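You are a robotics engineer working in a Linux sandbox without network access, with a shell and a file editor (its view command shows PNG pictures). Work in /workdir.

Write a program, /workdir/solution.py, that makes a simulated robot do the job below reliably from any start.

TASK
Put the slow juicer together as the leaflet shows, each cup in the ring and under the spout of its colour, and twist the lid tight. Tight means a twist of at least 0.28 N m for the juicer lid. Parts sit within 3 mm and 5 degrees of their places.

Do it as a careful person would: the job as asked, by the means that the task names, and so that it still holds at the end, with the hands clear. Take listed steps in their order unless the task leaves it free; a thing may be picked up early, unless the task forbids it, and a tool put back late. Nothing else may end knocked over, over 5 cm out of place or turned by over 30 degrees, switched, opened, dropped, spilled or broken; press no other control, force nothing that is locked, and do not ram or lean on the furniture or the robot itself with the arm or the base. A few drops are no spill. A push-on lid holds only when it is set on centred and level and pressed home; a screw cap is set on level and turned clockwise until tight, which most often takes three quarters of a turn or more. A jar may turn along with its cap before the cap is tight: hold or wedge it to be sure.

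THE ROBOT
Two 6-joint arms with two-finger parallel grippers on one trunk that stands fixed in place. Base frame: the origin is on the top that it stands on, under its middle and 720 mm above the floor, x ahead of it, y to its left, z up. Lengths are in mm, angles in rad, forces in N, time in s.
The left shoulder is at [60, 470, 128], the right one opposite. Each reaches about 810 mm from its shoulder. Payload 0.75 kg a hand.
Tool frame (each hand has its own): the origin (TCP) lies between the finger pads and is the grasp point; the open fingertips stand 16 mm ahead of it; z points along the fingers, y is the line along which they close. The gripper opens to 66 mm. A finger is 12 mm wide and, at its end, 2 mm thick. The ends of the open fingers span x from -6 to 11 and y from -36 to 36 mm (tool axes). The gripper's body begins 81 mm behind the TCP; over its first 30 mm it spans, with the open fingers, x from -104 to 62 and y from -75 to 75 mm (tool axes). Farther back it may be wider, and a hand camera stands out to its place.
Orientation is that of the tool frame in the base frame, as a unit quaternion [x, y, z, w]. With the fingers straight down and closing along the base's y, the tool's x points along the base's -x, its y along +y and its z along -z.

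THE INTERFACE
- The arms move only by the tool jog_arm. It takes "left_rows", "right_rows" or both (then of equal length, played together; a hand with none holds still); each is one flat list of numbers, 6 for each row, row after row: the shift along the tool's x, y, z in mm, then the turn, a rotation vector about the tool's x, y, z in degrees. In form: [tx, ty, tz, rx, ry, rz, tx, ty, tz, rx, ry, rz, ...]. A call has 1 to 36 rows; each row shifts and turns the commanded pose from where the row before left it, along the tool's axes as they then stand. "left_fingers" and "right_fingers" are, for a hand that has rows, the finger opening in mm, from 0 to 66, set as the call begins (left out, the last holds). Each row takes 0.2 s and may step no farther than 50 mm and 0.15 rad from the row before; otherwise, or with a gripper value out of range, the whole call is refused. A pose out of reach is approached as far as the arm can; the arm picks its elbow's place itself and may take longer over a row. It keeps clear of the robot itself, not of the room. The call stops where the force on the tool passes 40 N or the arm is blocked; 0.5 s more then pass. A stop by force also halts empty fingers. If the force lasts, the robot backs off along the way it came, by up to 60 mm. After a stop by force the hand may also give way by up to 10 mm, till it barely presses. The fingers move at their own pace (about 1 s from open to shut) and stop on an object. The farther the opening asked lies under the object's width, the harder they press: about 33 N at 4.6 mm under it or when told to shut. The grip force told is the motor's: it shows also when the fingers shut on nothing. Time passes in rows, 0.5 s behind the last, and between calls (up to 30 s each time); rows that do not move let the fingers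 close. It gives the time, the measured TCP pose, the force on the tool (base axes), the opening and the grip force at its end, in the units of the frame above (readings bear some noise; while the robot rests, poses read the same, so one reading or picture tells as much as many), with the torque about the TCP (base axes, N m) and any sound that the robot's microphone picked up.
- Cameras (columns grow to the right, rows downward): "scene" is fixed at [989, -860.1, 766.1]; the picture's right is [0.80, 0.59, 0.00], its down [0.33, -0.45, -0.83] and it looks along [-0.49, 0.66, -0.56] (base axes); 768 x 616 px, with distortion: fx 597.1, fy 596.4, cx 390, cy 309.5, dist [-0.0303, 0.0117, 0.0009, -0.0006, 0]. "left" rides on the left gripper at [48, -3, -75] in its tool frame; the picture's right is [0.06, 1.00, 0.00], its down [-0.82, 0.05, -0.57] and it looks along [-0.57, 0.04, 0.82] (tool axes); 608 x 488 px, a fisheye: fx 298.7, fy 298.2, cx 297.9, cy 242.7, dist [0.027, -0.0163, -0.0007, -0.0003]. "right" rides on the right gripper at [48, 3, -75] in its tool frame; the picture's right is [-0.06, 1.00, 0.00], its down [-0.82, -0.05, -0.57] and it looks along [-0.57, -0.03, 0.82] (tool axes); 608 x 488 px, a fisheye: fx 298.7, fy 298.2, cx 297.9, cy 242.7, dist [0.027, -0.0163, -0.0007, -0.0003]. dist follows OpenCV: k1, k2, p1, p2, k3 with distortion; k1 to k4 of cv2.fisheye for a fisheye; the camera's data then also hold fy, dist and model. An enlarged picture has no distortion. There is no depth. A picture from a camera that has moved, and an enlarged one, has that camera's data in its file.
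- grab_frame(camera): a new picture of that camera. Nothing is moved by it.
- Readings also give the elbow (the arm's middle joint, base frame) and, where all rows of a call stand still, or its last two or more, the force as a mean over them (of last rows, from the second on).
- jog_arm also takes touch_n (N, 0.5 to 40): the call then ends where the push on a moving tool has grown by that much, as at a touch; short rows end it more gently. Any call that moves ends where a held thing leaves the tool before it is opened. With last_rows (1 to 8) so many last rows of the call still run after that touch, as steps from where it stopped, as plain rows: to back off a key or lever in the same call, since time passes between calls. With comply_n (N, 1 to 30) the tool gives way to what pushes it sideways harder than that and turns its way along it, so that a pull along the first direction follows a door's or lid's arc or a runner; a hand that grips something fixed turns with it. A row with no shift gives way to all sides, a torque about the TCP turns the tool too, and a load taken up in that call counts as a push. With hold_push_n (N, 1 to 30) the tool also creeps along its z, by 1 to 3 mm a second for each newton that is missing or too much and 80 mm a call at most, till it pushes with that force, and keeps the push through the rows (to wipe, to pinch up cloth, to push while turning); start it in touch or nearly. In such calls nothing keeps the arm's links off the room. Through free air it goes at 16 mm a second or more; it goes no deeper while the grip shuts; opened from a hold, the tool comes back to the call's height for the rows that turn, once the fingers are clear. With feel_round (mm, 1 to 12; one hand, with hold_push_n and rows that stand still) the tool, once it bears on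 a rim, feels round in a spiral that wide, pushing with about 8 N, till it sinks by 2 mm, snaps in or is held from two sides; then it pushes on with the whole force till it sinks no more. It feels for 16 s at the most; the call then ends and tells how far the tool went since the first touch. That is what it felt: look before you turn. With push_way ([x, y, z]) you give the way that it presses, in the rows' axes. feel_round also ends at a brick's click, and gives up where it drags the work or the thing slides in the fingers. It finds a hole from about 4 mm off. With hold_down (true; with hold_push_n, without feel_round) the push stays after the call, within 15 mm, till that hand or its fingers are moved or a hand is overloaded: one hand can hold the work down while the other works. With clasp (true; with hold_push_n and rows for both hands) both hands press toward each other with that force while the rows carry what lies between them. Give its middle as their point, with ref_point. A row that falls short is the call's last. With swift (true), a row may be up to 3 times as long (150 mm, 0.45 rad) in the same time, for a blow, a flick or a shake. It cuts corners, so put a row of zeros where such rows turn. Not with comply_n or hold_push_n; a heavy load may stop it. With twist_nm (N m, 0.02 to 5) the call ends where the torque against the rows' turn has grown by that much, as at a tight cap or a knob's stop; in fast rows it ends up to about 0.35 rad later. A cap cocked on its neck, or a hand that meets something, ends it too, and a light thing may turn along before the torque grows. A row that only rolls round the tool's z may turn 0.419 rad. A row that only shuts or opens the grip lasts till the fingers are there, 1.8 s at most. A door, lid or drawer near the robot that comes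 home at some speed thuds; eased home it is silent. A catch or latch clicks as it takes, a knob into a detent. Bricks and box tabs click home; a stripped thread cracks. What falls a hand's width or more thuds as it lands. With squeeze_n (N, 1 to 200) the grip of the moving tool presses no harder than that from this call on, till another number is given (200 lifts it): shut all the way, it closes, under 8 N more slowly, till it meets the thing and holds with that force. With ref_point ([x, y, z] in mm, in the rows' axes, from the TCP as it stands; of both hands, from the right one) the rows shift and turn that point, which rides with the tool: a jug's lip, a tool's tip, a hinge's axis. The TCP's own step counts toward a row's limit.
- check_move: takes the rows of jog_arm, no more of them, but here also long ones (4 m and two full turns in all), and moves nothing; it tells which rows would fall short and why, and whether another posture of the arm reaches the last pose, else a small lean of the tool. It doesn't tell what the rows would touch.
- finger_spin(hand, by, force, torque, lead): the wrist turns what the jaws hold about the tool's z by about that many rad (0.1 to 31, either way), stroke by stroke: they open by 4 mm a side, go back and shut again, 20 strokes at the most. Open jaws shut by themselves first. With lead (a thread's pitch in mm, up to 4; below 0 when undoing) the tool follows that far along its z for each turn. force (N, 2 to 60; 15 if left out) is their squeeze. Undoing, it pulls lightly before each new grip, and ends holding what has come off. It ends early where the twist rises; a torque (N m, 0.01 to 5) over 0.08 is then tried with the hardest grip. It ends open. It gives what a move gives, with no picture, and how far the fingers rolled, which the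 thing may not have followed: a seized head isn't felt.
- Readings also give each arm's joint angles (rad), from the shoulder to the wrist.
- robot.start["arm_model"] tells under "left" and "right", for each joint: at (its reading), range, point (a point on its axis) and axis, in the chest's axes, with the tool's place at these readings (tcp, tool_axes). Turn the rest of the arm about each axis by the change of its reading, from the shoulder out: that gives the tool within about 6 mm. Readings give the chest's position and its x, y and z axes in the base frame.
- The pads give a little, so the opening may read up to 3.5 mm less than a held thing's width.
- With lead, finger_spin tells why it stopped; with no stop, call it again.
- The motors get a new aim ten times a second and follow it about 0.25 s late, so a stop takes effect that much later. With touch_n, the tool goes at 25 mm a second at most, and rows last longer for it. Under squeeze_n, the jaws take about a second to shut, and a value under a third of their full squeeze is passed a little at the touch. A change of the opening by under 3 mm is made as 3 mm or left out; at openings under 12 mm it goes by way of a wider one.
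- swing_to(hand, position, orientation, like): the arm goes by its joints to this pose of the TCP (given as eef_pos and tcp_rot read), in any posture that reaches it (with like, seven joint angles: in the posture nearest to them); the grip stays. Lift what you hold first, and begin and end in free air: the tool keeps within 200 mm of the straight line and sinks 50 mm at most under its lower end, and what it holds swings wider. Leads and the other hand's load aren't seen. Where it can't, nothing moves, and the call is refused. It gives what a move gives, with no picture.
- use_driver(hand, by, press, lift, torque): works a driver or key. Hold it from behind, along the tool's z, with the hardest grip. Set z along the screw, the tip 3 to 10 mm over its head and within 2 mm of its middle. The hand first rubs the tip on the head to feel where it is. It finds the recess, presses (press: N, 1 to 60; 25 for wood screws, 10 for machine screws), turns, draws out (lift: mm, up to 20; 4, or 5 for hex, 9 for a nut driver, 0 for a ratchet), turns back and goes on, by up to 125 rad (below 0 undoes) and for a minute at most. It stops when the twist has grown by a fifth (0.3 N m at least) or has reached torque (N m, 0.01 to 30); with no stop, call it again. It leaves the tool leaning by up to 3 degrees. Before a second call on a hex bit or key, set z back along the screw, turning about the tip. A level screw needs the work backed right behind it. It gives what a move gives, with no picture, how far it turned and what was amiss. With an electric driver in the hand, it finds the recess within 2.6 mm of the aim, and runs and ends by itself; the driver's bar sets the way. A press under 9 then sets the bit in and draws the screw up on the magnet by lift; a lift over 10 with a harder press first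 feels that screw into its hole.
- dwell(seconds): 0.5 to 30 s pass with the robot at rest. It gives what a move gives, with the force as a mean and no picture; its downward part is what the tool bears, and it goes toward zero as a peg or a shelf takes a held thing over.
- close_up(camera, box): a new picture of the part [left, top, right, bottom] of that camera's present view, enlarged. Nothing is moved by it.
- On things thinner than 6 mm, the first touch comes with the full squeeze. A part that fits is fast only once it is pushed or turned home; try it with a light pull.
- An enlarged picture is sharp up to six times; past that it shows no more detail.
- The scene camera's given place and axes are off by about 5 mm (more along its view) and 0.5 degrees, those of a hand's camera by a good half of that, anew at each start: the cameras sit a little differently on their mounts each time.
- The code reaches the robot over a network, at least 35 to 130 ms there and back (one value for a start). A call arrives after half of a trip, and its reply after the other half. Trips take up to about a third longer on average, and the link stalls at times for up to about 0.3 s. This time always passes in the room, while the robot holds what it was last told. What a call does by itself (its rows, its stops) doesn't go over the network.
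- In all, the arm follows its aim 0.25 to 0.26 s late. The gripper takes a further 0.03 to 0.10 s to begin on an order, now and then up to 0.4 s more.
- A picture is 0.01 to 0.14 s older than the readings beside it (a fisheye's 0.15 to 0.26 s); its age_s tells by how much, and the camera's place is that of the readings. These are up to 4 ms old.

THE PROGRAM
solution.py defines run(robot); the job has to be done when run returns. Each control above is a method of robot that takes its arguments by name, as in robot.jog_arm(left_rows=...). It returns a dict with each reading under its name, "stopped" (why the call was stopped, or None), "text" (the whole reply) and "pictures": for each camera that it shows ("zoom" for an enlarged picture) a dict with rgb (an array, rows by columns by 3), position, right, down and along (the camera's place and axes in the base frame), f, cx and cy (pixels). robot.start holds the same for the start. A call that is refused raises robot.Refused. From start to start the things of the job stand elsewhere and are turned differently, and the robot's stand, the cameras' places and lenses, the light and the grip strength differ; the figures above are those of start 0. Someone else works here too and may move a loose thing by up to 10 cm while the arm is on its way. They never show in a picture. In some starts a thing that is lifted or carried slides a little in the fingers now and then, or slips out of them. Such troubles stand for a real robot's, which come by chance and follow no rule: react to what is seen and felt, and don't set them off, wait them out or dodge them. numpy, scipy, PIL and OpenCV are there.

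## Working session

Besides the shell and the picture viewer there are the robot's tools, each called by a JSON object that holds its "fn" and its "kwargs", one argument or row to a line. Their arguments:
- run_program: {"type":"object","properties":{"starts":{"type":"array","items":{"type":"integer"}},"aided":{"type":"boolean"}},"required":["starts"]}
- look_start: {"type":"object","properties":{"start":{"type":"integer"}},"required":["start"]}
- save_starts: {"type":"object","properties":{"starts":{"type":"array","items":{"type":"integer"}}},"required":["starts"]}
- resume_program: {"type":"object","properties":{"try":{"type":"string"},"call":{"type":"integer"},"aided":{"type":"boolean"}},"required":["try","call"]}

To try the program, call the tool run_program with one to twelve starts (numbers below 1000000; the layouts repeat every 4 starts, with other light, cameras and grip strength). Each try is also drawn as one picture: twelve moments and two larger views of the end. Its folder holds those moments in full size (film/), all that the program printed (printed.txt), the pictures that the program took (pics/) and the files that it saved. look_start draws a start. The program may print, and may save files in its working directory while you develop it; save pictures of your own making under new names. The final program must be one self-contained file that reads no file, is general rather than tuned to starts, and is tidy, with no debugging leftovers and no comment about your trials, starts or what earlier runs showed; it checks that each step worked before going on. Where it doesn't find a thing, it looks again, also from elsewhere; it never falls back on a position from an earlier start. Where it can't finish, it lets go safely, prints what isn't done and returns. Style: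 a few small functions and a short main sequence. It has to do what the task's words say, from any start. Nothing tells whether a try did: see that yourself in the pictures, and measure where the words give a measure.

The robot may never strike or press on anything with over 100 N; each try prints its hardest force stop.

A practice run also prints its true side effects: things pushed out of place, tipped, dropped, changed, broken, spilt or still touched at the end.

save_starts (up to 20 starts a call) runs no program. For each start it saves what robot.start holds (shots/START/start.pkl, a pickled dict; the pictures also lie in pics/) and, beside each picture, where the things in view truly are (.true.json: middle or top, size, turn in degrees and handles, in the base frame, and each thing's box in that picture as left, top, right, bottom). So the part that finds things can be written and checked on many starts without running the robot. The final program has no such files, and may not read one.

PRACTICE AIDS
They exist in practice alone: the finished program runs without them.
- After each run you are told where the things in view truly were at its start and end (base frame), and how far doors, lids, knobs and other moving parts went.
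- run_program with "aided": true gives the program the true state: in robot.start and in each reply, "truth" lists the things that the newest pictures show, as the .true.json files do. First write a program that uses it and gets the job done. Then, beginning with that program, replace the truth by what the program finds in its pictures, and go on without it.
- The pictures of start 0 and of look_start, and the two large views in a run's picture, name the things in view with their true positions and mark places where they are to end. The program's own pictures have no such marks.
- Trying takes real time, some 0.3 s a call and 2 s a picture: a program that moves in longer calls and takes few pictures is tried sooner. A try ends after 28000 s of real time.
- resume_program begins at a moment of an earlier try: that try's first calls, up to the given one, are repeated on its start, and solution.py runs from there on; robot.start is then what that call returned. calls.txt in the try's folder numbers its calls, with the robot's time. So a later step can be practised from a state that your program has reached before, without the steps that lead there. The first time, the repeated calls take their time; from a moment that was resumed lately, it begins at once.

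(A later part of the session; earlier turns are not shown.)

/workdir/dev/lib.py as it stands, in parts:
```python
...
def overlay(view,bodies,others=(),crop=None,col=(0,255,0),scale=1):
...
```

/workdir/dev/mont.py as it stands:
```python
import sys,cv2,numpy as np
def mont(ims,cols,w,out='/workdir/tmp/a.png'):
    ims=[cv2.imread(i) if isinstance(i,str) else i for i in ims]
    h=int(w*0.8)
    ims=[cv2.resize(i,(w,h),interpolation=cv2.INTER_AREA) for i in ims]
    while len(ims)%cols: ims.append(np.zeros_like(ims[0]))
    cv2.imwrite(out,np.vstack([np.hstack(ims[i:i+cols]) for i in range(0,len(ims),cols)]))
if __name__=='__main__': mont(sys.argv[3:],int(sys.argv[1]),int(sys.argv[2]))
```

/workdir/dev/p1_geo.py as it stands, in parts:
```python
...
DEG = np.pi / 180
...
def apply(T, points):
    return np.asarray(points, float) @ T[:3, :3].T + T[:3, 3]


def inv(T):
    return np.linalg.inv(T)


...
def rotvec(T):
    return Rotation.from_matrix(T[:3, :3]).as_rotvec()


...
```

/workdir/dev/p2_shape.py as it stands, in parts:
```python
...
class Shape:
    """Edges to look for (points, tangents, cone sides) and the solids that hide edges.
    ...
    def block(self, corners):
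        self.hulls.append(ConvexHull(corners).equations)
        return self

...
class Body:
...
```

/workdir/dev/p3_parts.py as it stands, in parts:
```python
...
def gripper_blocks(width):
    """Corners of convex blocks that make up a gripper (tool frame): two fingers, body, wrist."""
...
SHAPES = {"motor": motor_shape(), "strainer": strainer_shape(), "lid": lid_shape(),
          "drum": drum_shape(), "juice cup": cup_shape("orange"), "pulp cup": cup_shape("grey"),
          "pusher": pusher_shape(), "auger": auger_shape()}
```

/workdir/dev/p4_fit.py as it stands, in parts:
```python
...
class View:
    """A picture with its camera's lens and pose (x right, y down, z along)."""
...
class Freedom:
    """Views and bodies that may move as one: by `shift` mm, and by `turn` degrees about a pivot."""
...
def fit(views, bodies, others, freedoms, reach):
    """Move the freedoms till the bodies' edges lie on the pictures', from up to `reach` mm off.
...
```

```bash
cd /workdir; cat dev/p6_arm.py dev/p7_world.py dev/dbg.py dev/lib.py dev/x1.py dev/build.sh
```

```text
# ---------------------------------------------------------------- arms

class Trouble(Exception):
    """A step did not work out."""


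def tool_pose(point, azimuth, tilt):
    """Fingers closing level, leaning by `tilt` from straight down towards `azimuth`."""
    return pose(point, azimuth * UP) @ pose(turn=(0, np.pi - tilt, 0))


def raised(T, height):
    return pose(height * UP) @ T


def eased(count):
    share = np.arange(1, count + 1) / count
    return 0.5 * share + 0.25 * (1 - np.cos(np.pi * share))


def steps_needed(a, b, pace):
    """Rows for a move from pose a to b at about `pace` mm, or a fifth as many degrees, per row."""
    return max(norm(b[:3, 3] - a[:3, 3]), norm(rotvec(inv(a) @ b)) / DEG * 5) / pace


def straight(a, b, pace):
    turn, shift = rotvec(b @ inv(a)), b[:3, 3] - a[:3, 3]
    return [about(a[:3, 3], s * turn, s * shift) @ a for s in eased(int(steps_needed(a, b, pace)) + 1)]


class Arm:
    """One arm.  `aim` is the commanded pose, `read` the pose that the motors tell, and `tool` the
    true pose as far as the pictures have shown it."""

    def __init__(self, robot, side):
        self.robot, self.side = robot, side
        model = robot.start["arm_model"][side]
        shoulder, elbow, wrist = np.array(model["point"])[[1, 3, 5]]
        self.shoulder = shoulder + robot.start["chest position"]
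        self.upper, self.fore = norm(elbow - shoulder), norm(wrist - elbow)
        self.hand = norm(model["tcp"] - wrist)
        self.crook = np.arccos((elbow - shoulder)[2] / self.upper) - model["at"][1]
        self.limits = np.delete(model["range"], 2, axis=0)
        self.error, self.held, self.in_hand = np.eye(4), None, None
        self.take(robot.start)
        self.aim = self.read.copy()
        self.camera = inv(self.read) @ View(robot.start["pictures"][side]).T

    def take(self, reply):
        turn = Rotation.from_quat(reply[self.side + "_tcp_rot"]).as_rotvec()
        self.read = pose(reply[self.side + "_eef_pos"], turn)
        self.width = reply[self.side + "_width"]
        self.force = np.array(reply[self.side + "_contact_force"])
        self.torque = np.array(reply[self.side + "_ft_torque"])
        if self.held:
            self.held.T = self.tool @ self.in_hand

    @property
    def tool(self):
        return self.read @ self.error

    def forward(self, q):
        waist = Rotation.from_rotvec(q[0] * UP)
        fore = waist * Rotation.from_rotvec((0, q[1] + q[2], 0))
        hand = fore * Rotation.from_euler("ZYZ", q[3:])
        upper = waist * Rotation.from_rotvec((0, q[1] + self.crook, 0))
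        reach = upper.apply(self.upper * UP) + fore.apply(self.fore * UP) + hand.apply(self.hand * UP)
        return pose(self.shoulder + reach, hand.as_rotvec())

    def joints(self, T, like=np.zeros(6)):
        """Joint angles for a tool pose, with the wrist as near as can be to those of `like`."""
        wrist = T[:3, 3] - self.hand * T[:3, 2] - self.shoulder
        span = min(norm(wrist), self.upper + self.fore - 0.01)
        rise, bend = (np.arccos(np.clip((a * a + span * span - b * b) / (2 * a * span), -1, 1))
                      for a, b in ((self.upper, self.fore), (self.fore, self.upper)))
        line = np.arctan2(norm(wrist[:2]), wrist[2])
        q = [heading(wrist), line - rise - self.crook, rise + bend + self.crook]
        R = Rotation.from_euler("ZY", (q[0], line + bend)).as_matrix().T @ T[:3, :3]
        hand = np.array([heading(R[:, 2]), lean(R), np.arctan2(R[2, 1], -R[2, 0])])
        options = [np.r_[q, hand], np.r_[q, wrap(hand * [1, -1, 1] + [np.pi, 0, np.pi])]]
        return min(options, key=lambda option: abs(option - like)[3:].sum())

    def strain(self, T):
        """How awkward a tool pose is: 0 if easy, 1 or more at the edge of the reach."""
        q = self.joints(T)
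        span = norm(T[:3, 3] - self.hand * T[:3, 2] - self.shoulder)
        stretch = (span - self.upper - self.fore + 65) / 50
        margin = np.minimum(q - self.limits[:, 0], self.limits[:, 1] - q).min()
        return max(0, stretch) ** 2 + max(0, 1.3 - margin / 0.3) ** 2 + max(0, 1 - abs(q[4]) / 0.4) ** 2

    def play(self, aims, fingers=None, **options):
        """Run through commanded poses; returns why the arm stopped early, or None."""
        if fingers is not None:
            options[self.side + "_fingers"] = float(fingers)
        for first in range(0, len(aims), 36):
            rows = []
            for aim in aims[first:first + 36]:
                step, self.aim = inv(self.aim) @ aim, aim
                rows += [*step[:3, 3], *rotvec(step) / DEG]
            options[self.side + "_rows"] = [round(float(value), 4) for value in rows]
            reply = self.robot.jog_arm(**options)
            self.take(reply)
            if reply["stopped"]:
                self.aim = self.read.copy()
                return reply["stopped"]
        return None

    def aim_for(self, goal):
        """The command that takes the tool to a true pose, if the arm's errors stay as they are."""
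        return goal @ inv(self.tool) @ self.aim

    def shift(self, shift, pace=20, **options):
        return self.play(straight(self.aim, pose(shift) @ self.aim, pace), **options)

    def grip(self, width, **options):
        return self.play([self.aim], width, **options)

    def sweep(self, a, b, pace):
        """Commanded poses from a to b with all joints turning evenly."""
        first = self.joints(a)
        turn = self.joints(b, first) - first
        coarse = [self.forward(first + s * turn) for s in np.linspace(0, 1, 9)]
        count = 8 * max(steps_needed(p, q, pace) for p, q in zip(coarse, coarse[1:]))
        return [self.forward(first + s * turn) for s in eased(int(count) + 1)[:-1]] + [b]

    def arrive(self, goal, slack=1.0):
        """Come to a true pose from a little above, with every joint's play taken up the way it
        turns on a descent.  Friction then leaves the same error each time, so it can be aimed off."""
        aim = self.aim_for(goal)
        q = self.joints(aim)
        down = self.joints(raised(aim, -10), q) - q
        way = np.where(abs(down) > 0.003, np.sign(down), 1)
        back = self.forward(q - down * slack - way * PLAY * slack)
        return self.play(straight(self.aim, back, 20) + [back] + straight(back, aim, 7))


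PLAY = np.array([0.02, 0.02, 0.02, 0.03, 0.03, 0.03])


# ---------------------------------------------------------------- keeping track of the room

WORK_AREA = ((250, 730), (-640, 640))
GOOD_MATCH = 0.5


def outline(body):
    """Points that enclose a part."""
    return apply(body.T, np.r_[body.shape.points, ring(body.shape.radius, 0)])


class World:
    """The arms, the parts and the scene camera, in one frame that the pictures keep true."""

    def __init__(self, robot):
        self.robot, self.parts = robot, {}
        self.arms = [Arm(robot, side) for side in ("left", "right")]
        self.scene = View(robot.start["pictures"]["scene"])

    def picture(self, camera):
        return self.robot.grab_frame(camera=camera)["pictures"][camera]

    def zoom(self, points, margin=10):
        """An enlarged scene picture of the points and `margin` mm round them."""
        scene = self.scene
        pixels = scene.project(points)
        low, high = pixels.min(0), pixels.max(0)
        spare = margin * scene.focal[0] / norm(points.mean(0) - scene.T[:3, 3])
        half = scene.size * np.clip((((high - low) / 2 + spare) / scene.size).max(), 1 / 12, 0.499)
        middle = np.clip((low + high) / 2, half, scene.size - half)
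        corners = [int(value) for value in (*(middle - half), *(middle + half))]
        reply = self.robot.close_up(camera="scene", box=corners)
        return View(reply["pictures"]["zoom"], scene.T @ inv(scene.told))

    def grippers(self):
        shapes = [Shape() for _ in self.arms]
        for shape, arm in zip(shapes, self.arms):
            for corners in gripper_blocks(arm.width):
                shape.block(corners)
        return [Body(shape, arm.tool) for shape, arm in zip(shapes, self.arms)]

    def besides(self, *bodies):
        """Everything that may hide the bodies."""
        return [part for part in self.parts.values() if part not in bodies] + self.grippers()

    def confirm(self, name, T):
        """Fit a part near an upright pose in an enlarged picture; returns match, body and view."""
        body = Body(SHAPES[name], T, name)
        view = self.zoom(outline(body))
        others = self.besides(self.parts.get(name))
        free = Freedom([body], T[:3, 3], (5, 5, 6), (0, 0, 3 * body.shape.handed))
        match = np.nan_to_num(fit([view], [body], others, [free], 12)[0, 0])
        wrong_colour = colour_score(view, body, np.zeros((1, 3)), others)[0] < -0.1
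        return 0 if wrong_colour else match, body, view

    def search_for(self, name, view, area, z):
        """The part and its enlarged picture, from the best place in the area that bears it out."""
        best = (GOOD_MATCH, None, None)
        for T in candidates(view, name, area, z, 6):
            if all(norm((T - other.T)[:2, 3]) > SHAPES[name].radius + other.shape.radius - 15
                   for other in self.parts.values() if other.name != name):
                best = max(best, self.confirm(name, T), key=lambda option: option[0])
            if best[0] > 0.65:
                break
        return best[1:]

    def survey(self):
        """Find all parts; their known sizes and heights then set the scene camera right."""
        self.scene, views, floors = View(self.picture("scene")), [], []
        for name in SHAPES:
            floors.append(0 if name == "motor" else BOARD_Z)
            self.parts[name], view = self.search_for(name, self.scene, WORK_AREA, floors[-1])
            if view is None:
                raise Trouble(f"the {name} was not found")
            views.append(view)
        parts = list(self.parts.values())
        rise = np.median([floor - part.T[2, 3] for floor, part in zip(floors, parts)])
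        for thing in [self.scene, *views, *parts]:
            thing.T = raised(thing.T, rise)
        for floor, part in zip(floors, parts):
            ray = part.T[:3, 3] - self.scene.T[:3, 3]
            part.T = pose(ray * (floor - part.T[2, 3]) / ray[2]) @ part.T
        freedoms = [Freedom([part], part.T[:3, 3], (3, 3, 0), (0, 0, part.shape.handed))
                    for part in parts]
        freedoms.append(Freedom([self.scene, *views, *parts], parts[0].T[:3, 3], 0, 0))
        freedoms.append(Freedom([self.scene, *views], self.scene.T[:3, 3], 5, 0.5))
        fit(views, parts, self.grippers(), freedoms, 2)

    def calibrate(self, arm):
        """Learn where the hand's camera sits, from the open fingers in its picture."""
        view = View(self.picture(arm.side))
        fingers = Body(finger_edges(arm.width), view.T @ inv(arm.camera))
        free = Freedom([view], view.T[:3, 3], 3.5, 0.2)
        match = fit([view], [fingers], [], [free], 14)[0, 0]
        note("mount", arm.side, match, free.moved * free.spread)  #DBG
        if match > 0.7:
            arm.camera = inv(fingers.T) @ view.T


# ---- development only
import pickle, time
np.set_printoptions(precision=2,suppress=True,linewidth=220)
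_LOG=[None]; _REC=[]; _ROB=[None]
def note(*a):
    if _LOG[0] is None: _LOG[0]=open('log.txt','w')
    r=_ROB[0]
    print(f"[{r.n if r else 0}|{r.t if r else 0:.0f}s]",*[f"{x:.2f}" if isinstance(x,(float,np.floating)) else x for x in a],file=_LOG[0],flush=True)
class Spy:
    def __init__(s,r): s.r=r; s.start=r.start; s.Refused=r.Refused; s.n=0; s.t=0; s.truth={}; s.keep('start',{},r.start)
    def keep(s,k,a,o):
        s.t=o.get('time_s',s.t)
        for t in o.get('truth') or []: s.truth[t['name'].replace('juicer ','')]=t
        _REC.append((k,a,{x:({c:{y:z for y,z in p.items() if y!='rgb'} for c,p in v.items()} if x=='pictures' else v) for x,v in o.items()}))
    def __getattr__(s,k):
        def f(**a):
            o=getattr(s.r,k)(**a); s.n+=1; s.keep(k,a,o)
            if o.get('stopped'): note('STOPPED',o['stopped'])
            extra=[l for l in o['text'].split('\n') if not l.startswith(('left_','right_','chest','time_s','left joints','right joints','taken','truth')) and 'times; it has' not in l]
            if extra: note('TEXT',extra)
            return o
        return f
_run=run
def run(robot):
    _ROB[0]=Spy(robot)
    try: _run(_ROB[0])
    finally: pickle.dump(_REC,open('rec.pkl','wb'))
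import glob,pickle,sys,time,json
sys.path.insert(0,'/workdir/dev')
for f in sorted(glob.glob('/workdir/dev/p[1-8]*.py')): exec(compile(open(f).read(),f,'exec'))
from mont import mont
np.set_printoptions(precision=2,suppress=True,linewidth=200)
def overlay(view,bodies,others=(),crop=None,col=(0,255,0),scale=1):
    im=cv2.cvtColor(view.rgb,cv2.COLOR_RGB2BGR).copy()
    if scale!=1: im=cv2.resize(im,None,fx=scale,fy=scale,interpolation=cv2.INTER_CUBIC)
    allp=[]
    for b in bodies:
        _,px,_=visible_edges(view,b,list(bodies)+list(others)); px=(px+.5)*scale-.5; allp.append(px)
        for p in px: cv2.circle(im,(int(round(p[0]*16)),int(round(p[1]*16))),16,col,-1,cv2.LINE_AA,4)
    if crop:
        p=np.concatenate(allp); c=(p.min(0)+p.max(0))/2; h=max((np.ptp(p[:,0]))/1.25,np.ptp(p[:,1]))/2*crop
        s=614/(2*h)
        im=cv2.warpAffine(im,np.array([[s,0,384-s*c[0]],[0,s,307-s*c[1]]]),(768,614),flags=cv2.INTER_LINEAR)
    return im
def nm(t): return t['name'].replace('juicer ','')
def truth_pose(t): return pose([*t['centre'][:2],t['foot_top_z'][0]],UP*t['yaw']*DEG)
def run(robot):
    w=World(robot)
    for arm in w.arms:
        arm.play(arm.sweep(arm.aim,tool_pose(arm.shoulder+[250,0,200],0,10*DEG),30)); w.calibrate(arm)
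    w.survey()
    note({n:np.r_[p.T[:3,3],heading(p.T[:3,0])/DEG] for n,p in w.parts.items()})
    data=[]
    M=w.parts['motor'].T[:3,3]
    for arm in w.arms:
        park=arm.aim
        def snap(tag):
            p=w.picture(arm.side); data.append((tag,arm.side,p,arm.read.copy(),arm.aim.copy(),arm.force,arm.torque))
        snap('park')
        names=('pulp cup','lid','strainer','pusher') if arm.side=='left' else ('juice cup','drum','auger')
        for n,t,da in zip(names,(35,50,45,70),(0,25,-20,0)):
            p=w.parts[n].T[:3,3]+170*UP
            arm.play(arm.sweep(arm.aim,tool_pose(p,heading(p-arm.shoulder)+da*DEG,t*DEG),30)); snap(n)
        for z,t,da in ((270,55,30),(270,55,-30),(330,65,0),(230,45,0)):
            p=M+z*UP
            arm.play(straight(arm.aim,raised(arm.aim,max(0,260-arm.aim[2,3])),30))
            G=tool_pose(p,heading(p-arm.shoulder)+da*DEG,t*DEG)
            arm.play(arm.sweep(arm.aim,G,30)); snap(f'motor{z},{t},{da}')
        for slack in (1,0.6):
          for d in ([0,0,0],[0,0,0],[0,0,0],[2,0,0],[2,-2,0],[0,0,0]):
            arm.arrive(pose(d)@G,slack); snap(f'arrive{slack}{d}')
            note(arm.side,slack,d,'read err',arm.read[:3,3]-G[:3,3]-d,rotvec(arm.read@inv(G))/DEG,'lag',arm.joints(arm.aim)*1e3-1e3*arm.joints(arm.read))
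          a=arm.read.copy()
          for k in range(3):
            arm.shift(-10*UP,5); snap(f'down{k}'); note('down',arm.read[:3,3]-a[:3,3],rotvec(arm.read@inv(a))/DEG)
          arm.shift(30*UP)
        arm.shift(40*UP); arm.play(arm.sweep(arm.aim,park,30))
    pickle.dump((data,{n:p.T for n,p in w.parts.items()},[a.camera for a in w.arms],w.scene.T),open('data.pkl','wb'))
#!/bin/bash
# build.sh MAIN [final]
cd /workdir/dev
if [ "$2" = final ]; then cat p[1-8]*.py $1 | grep -v '#DBG' > ../solution.py; else cat p[1-8]*.py $1 dbg.py > ../solution.py; fi
python3 -m py_compile ../solution.py && wc -l ../solution.py
```

View /workdir/start0/pics/000_scene.png

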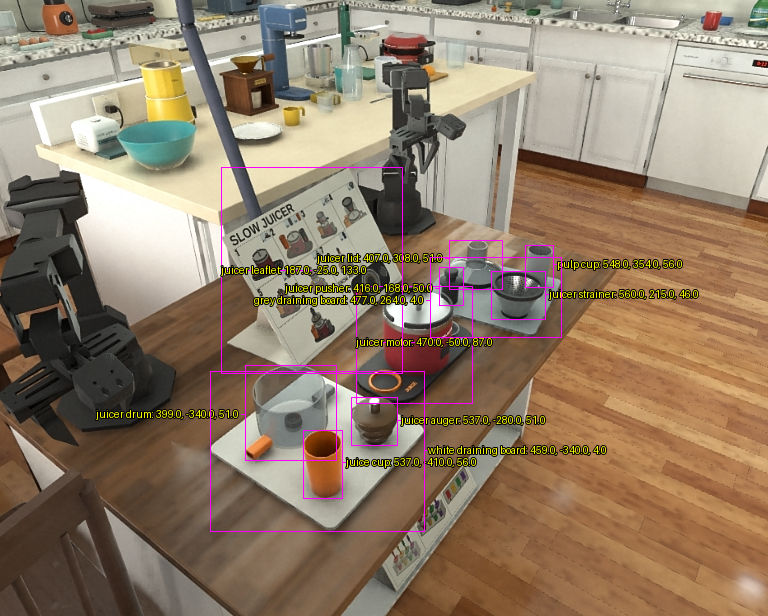

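```bash
cd /workdir; ls runs/008_start10 runs/008_start10/* | head -60; cat runs/008_start10/log.txt | cut -c1-260; cat runs/008_start10/printed.txt | tail -20; cut -c1-200 runs/008_start10/calls.txt | tail -20
```

```text
runs/008_start10/calls.txt
runs/008_start10/film.png
runs/008_start10/log.txt
runs/008_start10/printed.txt
runs/008_start10/rec.pkl
runs/008_start10/solution.py

runs/008_start10:
calls.txt
film
film.png
log.txt
pics
printed.txt
rec.pkl
solution.py

runs/008_start10/film:
00_0s.png
01_9s.png
02_15s.png
03_27s.png
04_38s.png
05_55s.png
06_64s.png
07_87s.png
08_100s.png
09_118s.png
10_126s.png
11_134s.png

runs/008_start10/pics:
000_left.json
000_left.png
000_right.json
000_right.png
000_scene.json
000_scene.png
002_left.json
002_left.png
004_right.json
004_right.png
005_scene.json
005_scene.png
006_zoom.json
006_zoom.png
007_zoom.json
007_zoom.png
008_zoom.json
008_zoom.png
010_zoom.json
010_zoom.png
011_zoom.json
011_zoom.png
012_zoom.json
012_zoom.png
013_zoom.json
013_zoom.png
015_zoom.json
015_zoom.png
[2|2s] mount left 0.98 [-0.21  0.08 -2.38  0.    0.    0.  ]
[4|3s] mount right 0.97 [-0.12 -1.59 -2.07 -0.   -0.    0.  ]
[13|3s] {'motor': array([505.61, -21.57,   0.  ,  81.13]), 'strainer': array([536.04, 252.18,   8.  ,   0.  ]), 'lid': array([398.08, 366.97,   8.  ,   0.  ]), 'drum': array([ 423.93, -346.51,    8.  ,   93.32]), 'juice cup': array([ 565.93, -408.46,    8.  , 
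[24|30s] TEXT ['left hand out of reach, approached as far as the arm can: row 3 (row 3: joint 4, 6 at its end (1 is at the shoulder); short by 28.0 mm and 0.035 rad)']
[35|46s] TEXT ['left hand out of reach, approached as far as the arm can: row 33 (row 33: joint 4, 6 at its end (1 is at the shoulder); short by 8.0 mm and 0.035 rad)']
[37|47s] left 1 [0, 0, 0] read err [ -4.51  22.67 -10.7 ] [-0.6   1.26 -1.11] lag [ -73.49  560.01 -810.95  277.71  482.3  -485.56]
[39|56s] TEXT ['left hand out of reach, approached as far as the arm can: row 3 (row 3: joint 4, 6 at its end (1 is at the shoulder); short by 9.0 mm and 0.017 rad)']
[40|56s] left 1 [0, 0, 0] read err [-22.71  45.87 -13.7 ] [-1.45  0.78 -0.57] lag [  -92.61   682.44 -1037.71   326.33   602.65  -518.9 ]
[42|67s] TEXT ['left hand out of reach, approached as far as the arm can: row 11 (row 11: joint 4, 6 at its end (1 is at the shoulder); short by 9.0 mm and 0.035 rad)']
[43|67s] left 1 [0, 0, 0] read err [-31.21  50.17 -15.7 ] [-1.2   0.5  -0.81] lag [ -100.67   720.16 -1095.41   354.35   638.56  -531.8 ]
[45|79s] TEXT ['left hand out of reach, approached as far as the arm can: row 21 (row 21: joint 4, 6 at its end (1 is at the shoulder); short by 8.0 mm and 0.017 rad)']
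[46|79s] left 1 [2, 0, 0] read err [-33.61  48.97 -15.7 ] [-1.26  0.25 -0.91] lag [ -102.94   725.58 -1096.53   378.21   652.7   -542.11]
[48|94s] TEXT ['left hand out of reach, approached as far as the arm can: row 32 (row 32: joint 4, 6 at its end (1 is at the shoulder); short by 7.0 mm and 0.017 rad)']
[49|96s] TEXT ['left hand out of reach, approached as far as the arm can: row 5 (row 5: joint 4, 6 at its end (1 is at the shoulder); short by 6.0 mm and 0.017 rad)']
[50|96s] left 1 [2, -2, 0] read err [-25.61  33.37 -10.  ] [-1.23  1.05 -1.49] lag [ -98.02  660.01 -957.89  408.29  588.07 -549.  ]
[51|100s] STOPPED stopped in row 22 (left hand): the force on the tool passed its limit at 43 N (the readings are from after the stop); the commanded pose is now the measured one
[51|100s] TEXT ['stops so far: 1, the hardest at 43 N', 'stopped in row 22 (left hand): the force on the tool passed its limit at 43 N (the readings are from after the stop); the commanded pose is now the measured one']
[52|100s] left 1 [0, 0, 0] read err [ -85.41  365.27 -140.7 ] [-6.61 -4.07 -1.93] lag [0. 0. 0. 0. 0. 0.]
[53|102s] TEXT ['stops so far: 1, the hardest at 43 N']
[54|102s] down [ 4.  -3.   1.5] [-0.92 -1.15  0.52]
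[55|103s] TEXT ['stops so far: 1, the hardest at 43 N']
[56|103s] down [ 7.3 -8.2  2.3] [-2.34 -2.01  0.61]
[57|104s] TEXT ['stops so far: 1, the hardest at 43 N']
[58|104s] down [ 10.2 -11.7   2.9] [-3.53 -2.87  0.76]
[59|105s] TEXT ['stops so far: 1, the hardest at 43 N']
[60|110s] TEXT ['left hand out of reach, approached as far as the arm can: row 18 (row 18: joint 4, 6 at its end (1 is at the shoulder); short by 10.0 mm and 0.017 rad)', 'stops so far: 1, the hardest at 43 N']
[61|110s] left 0.60 [0, 0, 0] read err [-17.91  43.47 -27.  ] [ 0.01  1.92 -0.55] lag [ -41.02  165.08 -356.69   91.64  164.96  -99.29]
[62|110s] TEXT ['left hand out of reach, approached as far as the arm can: row 2 (row 2: joint 4, 6 at its end (1 is at the shoulder); short by 22.0 mm and 0.017 rad)', 'stops so far: 1, the hardest at 43 N']
[63|110s] left 0.60 [0, 0, 0] read err [-18.41  34.37 -16.9 ] [-0.51  1.73 -1.18] lag [ -69.2   460.92 -946.79  148.    446.99 -129.43]
[64|112s] TEXT ['left hand out of reach, approached as far as the arm can: row 2 (row 2: joint 4, 6 at its end (1 is at the shoulder); short by 14.0 mm and 0.017 rad)', 'stops so far: 1, the hardest at 43 N']
[65|112s] left 0.60 [0, 0, 0] read err [-25.11  33.87 -20.3 ] [-0.29  1.54 -1.61] lag [ -83.81  479.98 -983.13  199.21  454.46 -160.16]
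[66|113s] TEXT ['left hand out of reach, approached as far as the arm can: row 6 (row 6: joint 4, 6 at its end (1 is at the shoulder); short by 6.0 mm and 0.017 rad)', 'stops so far: 1, the hardest at 43 N']
[67|113s] left 0.60 [2, 0, 0] read err [-62.81  73.27 -22.5 ] [-1.07  0.68 -0.94] lag [  -91.12   678.36 -1301.86   244.1    586.24  -183.14]
[68|118s] TEXT ['left hand out of reach, approached as far as the arm can: row 23 (row 23: joint 4, 6 at its end (1 is at the shoulder); short by 9.0 mm and 0.017 rad)', 'stops so far: 1, the hardest at 43 N']
[69|118s] left 0.60 [2, -2, 0] read err [-58.91  70.27 -27.4 ] [-1.55  0.5  -0.95] lag [  -91.81   686.8  -1291.78   281.56   584.89  -199.11]
[70|126s] TEXT ['stops so far: 1, the hardest at 43 N']
[71|128s] TEXT ['left hand out of reach, approached as far as the arm can: row 7 (row 7: joint 4, 6 at its end (1 is at the shoulder); short by 8.0 mm and 0.017 rad)', 'stops so far: 1, the hardest at 43 N']
[72|128s] left 0.60 [0, 0, 0] read err [-43.91  54.77 -31.5 ] [-1.04  0.9  -1.11] lag [  -93.3    633.9  -1194.81   311.8    546.81  -207.5 ]
[73|129s] TEXT ['stops so far: 1, the hardest at 43 N']
[74|129s] down [ 0.8 -2.5 -1.7] [-0.65 -0.55 -0.04]
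[75|131s] TEXT ['stops so far: 1, the hardest at 43 N']
[76|131s] down [  0.   -3.5 -11.6] [-0.51 -0.61 -0.09]
[77|132s] TEXT ['stops so far: 1, the hardest at 43 N']
[78|132s] down [ -0.9  -4.7 -21.2] [-0.51 -0.61 -0.09]
[79|133s] TEXT ['stops so far: 1, the hardest at 43 N']
[80|134s] TEXT ['stops so far: 1, the hardest at 43 N']
  File "<frozen runpy>", line 203, in _run_module_as_main
  File "<frozen runpy>", line 88, in _run_code
  File "solution.py", line 801, in run
    try: _run(_ROB[0])
         ~~~~^^^^^^^^^
  File "solution.py", line 774, in run
    arm.shift(40*UP); arm.play(arm.sweep(arm.aim,park,30))
                      ~~~~~~~~^^^^^^^^^^^^^^^^^^^^^^^^^^^^
  File "solution.py", line 606, in play
    reply = self.robot.jog_arm(**options)
  File "solution.py", line 792, in f
    o=getattr(s.r,k)(**a); s.n+=1; s.keep(k,a,o)
           ~~~~~~~~~~~~^^
Refused: row 1 steps farther than a row can; nothing moved
61 109.5 s grab_frame
62 110.5 s jog_arm
63 110.5 s grab_frame
64 111.5 s jog_arm
65 111.5 s grab_frame
66 113.3 s jog_arm
67 113.3 s grab_frame
68 118.5 s jog_arm
69 118.5 s grab_frame
70 126.3 s jog_arm
71 128.2 s jog_arm
72 128.3 s grab_frame
73 129.4 s jog_arm
74 129.5 s grab_frame
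75 130.6 s jog_arm
76 130.7 s grab_frame
77 131.8 s jog_arm
78 131.9 s grab_frame
79 132.8 s jog_arm
80 134.0 s jog_arm
```

```bash
cd /workdir; cat > tmp/j.py <<'E'
exec(open('/workdir/dev/lib.py').read())
for run,side in (('008_start10','left'),('008_start4','right')):
    rec=pickle.load(open(f'runs/{run}/rec.pkl','rb'))
    print(np.array(rec[0][2]['arm_model'][side]['range']).T)
    for i,(k,a,o) in enumerate(rec):
        if k=='jog_arm' and side+'_rows' in a and i<(36 if side=='left' else 100):
            print(i,len(a[side+'_rows'])//6,np.delete(o[side+'_joint angles'],2),o[side+'_eef_pos'])
E
python3 tmp/j.py
```

```text
[[-3.05 -1.82  0.    0.03 -3.05 -1.83 -3.05]
 [ 3.05  1.22  0.    3.11  3.05  2.2   3.05]]
1 8 [-0.01 -0.41  1.65  0.01  1.73 -0.  ] [311.7, 469.5, 327.9]
15 11 [ 0.15  0.09  1.73  0.01  0.71 -0.01] [546.6, 394.4, 181.9]
17 7 [ 0.58 -0.35  2.35 -0.96  0.67  1.37] [400.1, 368.1, 176.9]
19 16 [ 0.31  0.16  1.74 -2.53 -0.61  2.28] [531.4, 250.6, 175.5]
21 8 [ 0.65 -0.23  2.48 -3.03  0.31  3.04] [390.4, 226.8, 176.1]
23 3 [ 0.64 -0.39  2.33 -3.   -0.01  3.  ] [386.5, 227.4, 250.0]
24 13 [ 0.66 -0.3   2.16 -3.08 -0.12  3.08] [406.6, 198.9, 267.7]
26 1 [ 0.66 -0.3   2.15 -3.07 -0.12  3.08] [406.6, 198.6, 267.9]
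27 12 [ 0.27  0.04  1.73 -2.04 -1.28  1.3 ] [404.8, 195.4, 269.8]
29 1 [ 0.27  0.04  1.72 -2.03 -1.28  1.3 ] [404.8, 195.3, 270.2]
30 7 [ 0.32 -0.24  2.   -1.76 -0.83  1.46] [403.1, 205.8, 328.6]
32 1 [ 0.32 -0.25  2.   -1.76 -0.82  1.46] [403.2, 205.8, 329.0]
33 4 [ 0.42 -0.12  1.99 -2.16 -0.69  1.73] [413.0, 194.2, 232.6]
35 36 [ 0.79  0.48  1.11 -3.06 -0.77  3.06] [495.9, 12.2, 214.2]
[[-3.05 -1.82  0.    0.03 -3.05 -1.83 -3.05]
 [ 3.05  1.22  0.    3.11  3.05  2.2   3.05]]
3 8 [ 0.01 -0.42  1.66 -0.01  1.73  0.  ] [311.3, -471.2, 328.1]
76 11 [ 0.12  0.04  1.8  -0.02  0.69  0.01] [531.7, -415.6, 181.3]
78 8 [ 0.09 -0.34  2.34  0.95  0.65 -1.36] [394.3, -341.4, 175.9]
80 14 [ 0.5   0.11  1.81  2.5  -0.6  -2.24] [528.6, -288.4, 173.6]
82 3 [ 0.51  0.08  1.6   2.66 -0.83 -2.45] [532.3, -286.0, 244.4]
83 14 [ 0.56  0.15  1.5   3.02 -0.84 -3.06] [513.7, -206.6, 234.3]
85 1 [ 0.56  0.15  1.5   3.02 -0.84 -3.06] [513.7, -206.5, 234.3]
86 13 [ 0.83  0.56  0.97  2.28 -1.63 -1.96] [511.5, -200.4, 235.6]
88 1 [ 0.83  0.56  0.96  2.28 -1.63 -1.96] [511.6, -200.4, 236.0]
89 7 [ 0.78  0.28  1.25  2.38 -1.12 -2.27] [525.9, -182.4, 284.7]
91 1 [ 0.78  0.28  1.25  2.38 -1.12 -2.27] [526.0, -182.4, 284.8]
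92 4 [ 0.72  0.31  1.34  2.63 -1.19 -2.35] [501.8, -201.8, 203.5]
94 18 [ 0.79  0.28  1.34  3.02 -0.79 -3.05] [474.4, -73.1, 239.0]
96 7 [ 0.8   0.28  1.33  3.02 -0.79 -3.05] [473.5, -70.4, 242.7]
98 7 [ 0.8   0.28  1.33  3.02 -0.78 -3.06] [473.2, -67.1, 244.9]
```

```bash
cd /workdir; cat > dev/t_hand.py <<'E'
exec(open('/workdir/dev/lib.py').read())
data,parts,cams,sceneT=pickle.load(open('runs/008_start4/data.pkl','rb'))
bodies=[Body(SHAPES[n],T,n) for n,T in parts.items()]
err={'left':np.eye(4),'right':np.eye(4)}
out=[];k=0
for i,(tag,side,p,read,aim,force,torque) in enumerate(data):
    if side=='right' and i>0 and tag.startswith(('arrive','down')): continue
    cam=cams[side=='right']
    v=View(p); v.T=read@err[side]@cam
    g=Shape(); [g.block(c) for c in gripper_blocks(66)[:2]]
    hand=Body(g,read@err[side])
    t=time.time()
    f=Freedom([v,hand],apply(read,[0,0,-100]),4,3)
    m=fit([v],bodies,[hand],[f],40)
    e=inv(read)@hand.T
    print(i,side,tag,'match',m[0],'err',e[:3,3],rotvec(e)/DEG,'%.1fs'%(time.time()-t))
    if np.nanmean(m)>0.5: err[side]=e
    out.append((tag,side,read,aim,hand.T.copy(),np.nanmean(m)))
    if not tag.startswith(('arrive','down')):
        cv2.imwrite(f'tmp/h{k:02d}.png',overlay(v,bodies,[hand])); k+=1
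pickle.dump(out,open('tmp/hand4.pkl','wb'))
E
rm -f tmp/h??.png; python3 dev/t_hand.py 2>&1 | grep -v Warn | cut -c1-200; python3 dev/mont.py 3 600 tmp/h0[0-8].png
```

```text
0 left park match [0.76 0.76 0.68  nan  nan 0.63 0.75  nan] err [-1.46  1.95 -0.39] [-1.12 -0.42 -0.22] 0.3s
1 left pulp cup match [0.76 0.92  nan  nan  nan 0.93  nan  nan] err [ 0.7  -2.89 -4.48] [-0.49 -0.55  0.47] 0.2s
2 left lid match [0.77 0.84 0.7   nan  nan 0.78 0.4   nan] err [-2.67 -6.4  -1.59] [ 0.79 -0.02  0.26] 0.2s
3 left strainer match [0.8  0.98  nan 0.65  nan  nan  nan  nan] err [ 1.39 -5.72 -0.89] [-0.81  0.46  0.51] 0.2s
4 left pusher match [0.76 0.9   nan 0.75 0.51  nan  nan  nan] err [-1.39 -7.09 -0.89] [ 0.69 -0.37  0.69] 0.3s
5 left motor270,55,30 match [0.83  nan  nan 0.82 0.69  nan  nan 0.61] err [-1.28 -6.88 -5.21] [ 0.56 -0.93 -0.04] 0.2s
6 left motor270,55,-30 match [0.89  nan  nan 0.74 0.59  nan  nan 0.76] err [-0.21 -7.19  3.63] [-1.49  0.87 -0.29] 0.2s
7 left motor330,65,0 match [ nan  nan  nan 0.76 0.62  nan  nan 0.6 ] err [-0.39 -9.98 -2.15] [-0.11 -0.58  0.48] 0.2s
8 left motor230,45,0 match [0.8   nan  nan 0.71 0.56  nan  nan 0.71] err [-5.04 -7.77 -4.08] [-0.68 -1.37  0.18] 0.2s
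9 left arrive1[0, 0, 0] match [0.76  nan  nan 0.7  0.63  nan  nan 0.72] err [-2.1  -9.49 -1.68] [-0.44 -0.59 -0.03] 0.3s
10 left arrive1[0, 0, 0] match [0.84  nan  nan 0.74 0.59  nan  nan 0.84] err [-1.89 -9.55 -0.7 ] [-0.24 -0.34 -0.25] 0.2s
11 left arrive1[0, 0, 0] match [0.82  nan  nan 0.68 0.64  nan  nan 0.79] err [-1.63 -9.61 -1.24] [-0.37 -0.36 -0.04] 0.2s
12 left arrive1[2, 0, 0] match [0.84  nan  nan 0.72 0.55  nan  nan 0.76] err [-1.95 -9.38 -1.21] [-0.31 -0.59 -0.11] 0.2s
13 left arrive1[2, -2, 0] match [0.8   nan  nan 0.71 0.56  nan  nan 0.81] err [ -1.81 -10.4   -1.22] [-0.4  -0.52 -0.26] 0.2s
14 left arrive1[0, 0, 0] match [0.8   nan  nan 0.72 0.63  nan  nan 0.76] err [-1.66 -9.91 -1.29] [-0.5  -0.49 -0.17] 0.2s
15 left down0 match [0.8   nan  nan 0.72 0.62  nan  nan 0.8 ] err [-1.82 -8.3  -1.29] [-0.55 -0.6   0.08] 0.2s
16 left down1 match [0.77  nan  nan 0.73 0.68  nan  nan 0.71] err [-1.37 -8.52 -0.94] [-0.61 -0.51  0.07] 0.2s
17 left down2 match [0.74  nan  nan 0.75 0.71  nan  nan 0.74] err [-1.31 -8.83 -1.28] [-0.5  -0.62  0.14] 0.2s
18 left arrive0.6[0, 0, 0] match [0.8   nan  nan 0.73 0.51  nan  nan 0.76] err [ -2.56 -10.11  -2.47] [-0.36 -0.54 -0.04] 0.2s
19 left arrive0.6[0, 0, 0] match [0.8   nan  nan 0.71 0.7   nan  nan 0.67] err [-3.88 -9.83 -3.51] [-0.28 -0.57 -0.28] 0.2s
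20 left arrive0.6[0, 0, 0] match [0.81  nan  nan 0.7  0.66  nan  nan 0.8 ] err [-1.53 -8.43 -0.83] [-0.5  -0.48 -0.05] 0.2s
21 left arrive0.6[2, 0, 0] match [0.85  nan  nan 0.71 0.58  nan  nan 0.72] err [-1.42 -9.76 -1.09] [-0.13 -0.42 -0.23] 0.2s
22 left arrive0.6[2, -2, 0] match [0.82  nan  nan 0.72 0.63  nan  nan 0.75] err [-1.85 -9.01 -1.27] [-0.45 -0.43 -0.09] 0.2s
23 left arrive0.6[0, 0, 0] match [0.78  nan  nan 0.69 0.63  nan  nan 0.73] err [ -1.59 -10.01  -0.8 ] [-0.44 -0.5   0.02] 0.2s
24 left down0 match [0.83  nan  nan 0.73 0.69  nan  nan 0.72] err [-2.21 -8.57 -1.83] [-0.55 -0.61  0.1 ] 0.3s
25 left down1 match [0.74  nan  nan 0.74 0.72  nan  nan 0.71] err [-1.89 -8.7  -1.36] [-0.5  -0.64  0.16] 0.3s
26 left down2 match [0.75  nan  nan 0.76 0.82  nan  nan 0.67] err [-1.71 -8.74 -1.43] [-0.44 -0.59  0.13] 0.2s
27 right park match [0.63 0.72  nan 0.72 0.34  nan 0.64  nan] err [5.99 3.75 1.18] [-3.91  0.73  1.69] 0.3s
28 right juice cup match [ nan  nan  nan  nan 0.72  nan  nan 0.81] err [ 4.68 -4.94 -4.07] [-0.58  1.14  4.61] 0.1s
29 right drum match [0.73  nan 0.76 0.5  0.47  nan 0.47 0.7 ] err [ 1.04 -7.36 -7.35] [-0.59 -2.26  5.28] 0.3s
30 right auger match [ nan  nan  nan  nan 0.52  nan  nan 0.74] err [  6.36 -12.23  -1.51] [-2.05 -1.03  3.78] 0.1s
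31 right motor270,55,30 match [0.65 0.64 0.71  nan  nan 0.79 0.37 0.97] err [ 4.92 -6.41 -3.28] [-2.32 -0.14  5.45] 0.3s
32 right motor270,55,-30 match [ nan  nan  nan 0.38 0.68  nan  nan 0.64] err [  9.57 -10.04   1.37] [-3.11  2.86  1.28] 0.2s
33 right motor330,65,0 match [0.87  nan  nan  nan 0.72  nan  nan  nan] err [  8.82 -10.08   2.97] [-2.72  2.02  3.59] 0.1s
34 right motor230,45,0 match [0.81  nan  nan 0.81 0.49  nan  nan 0.65] err [ 3.94 -6.3   2.96] [-2.49  2.5   3.22] 0.2s
```

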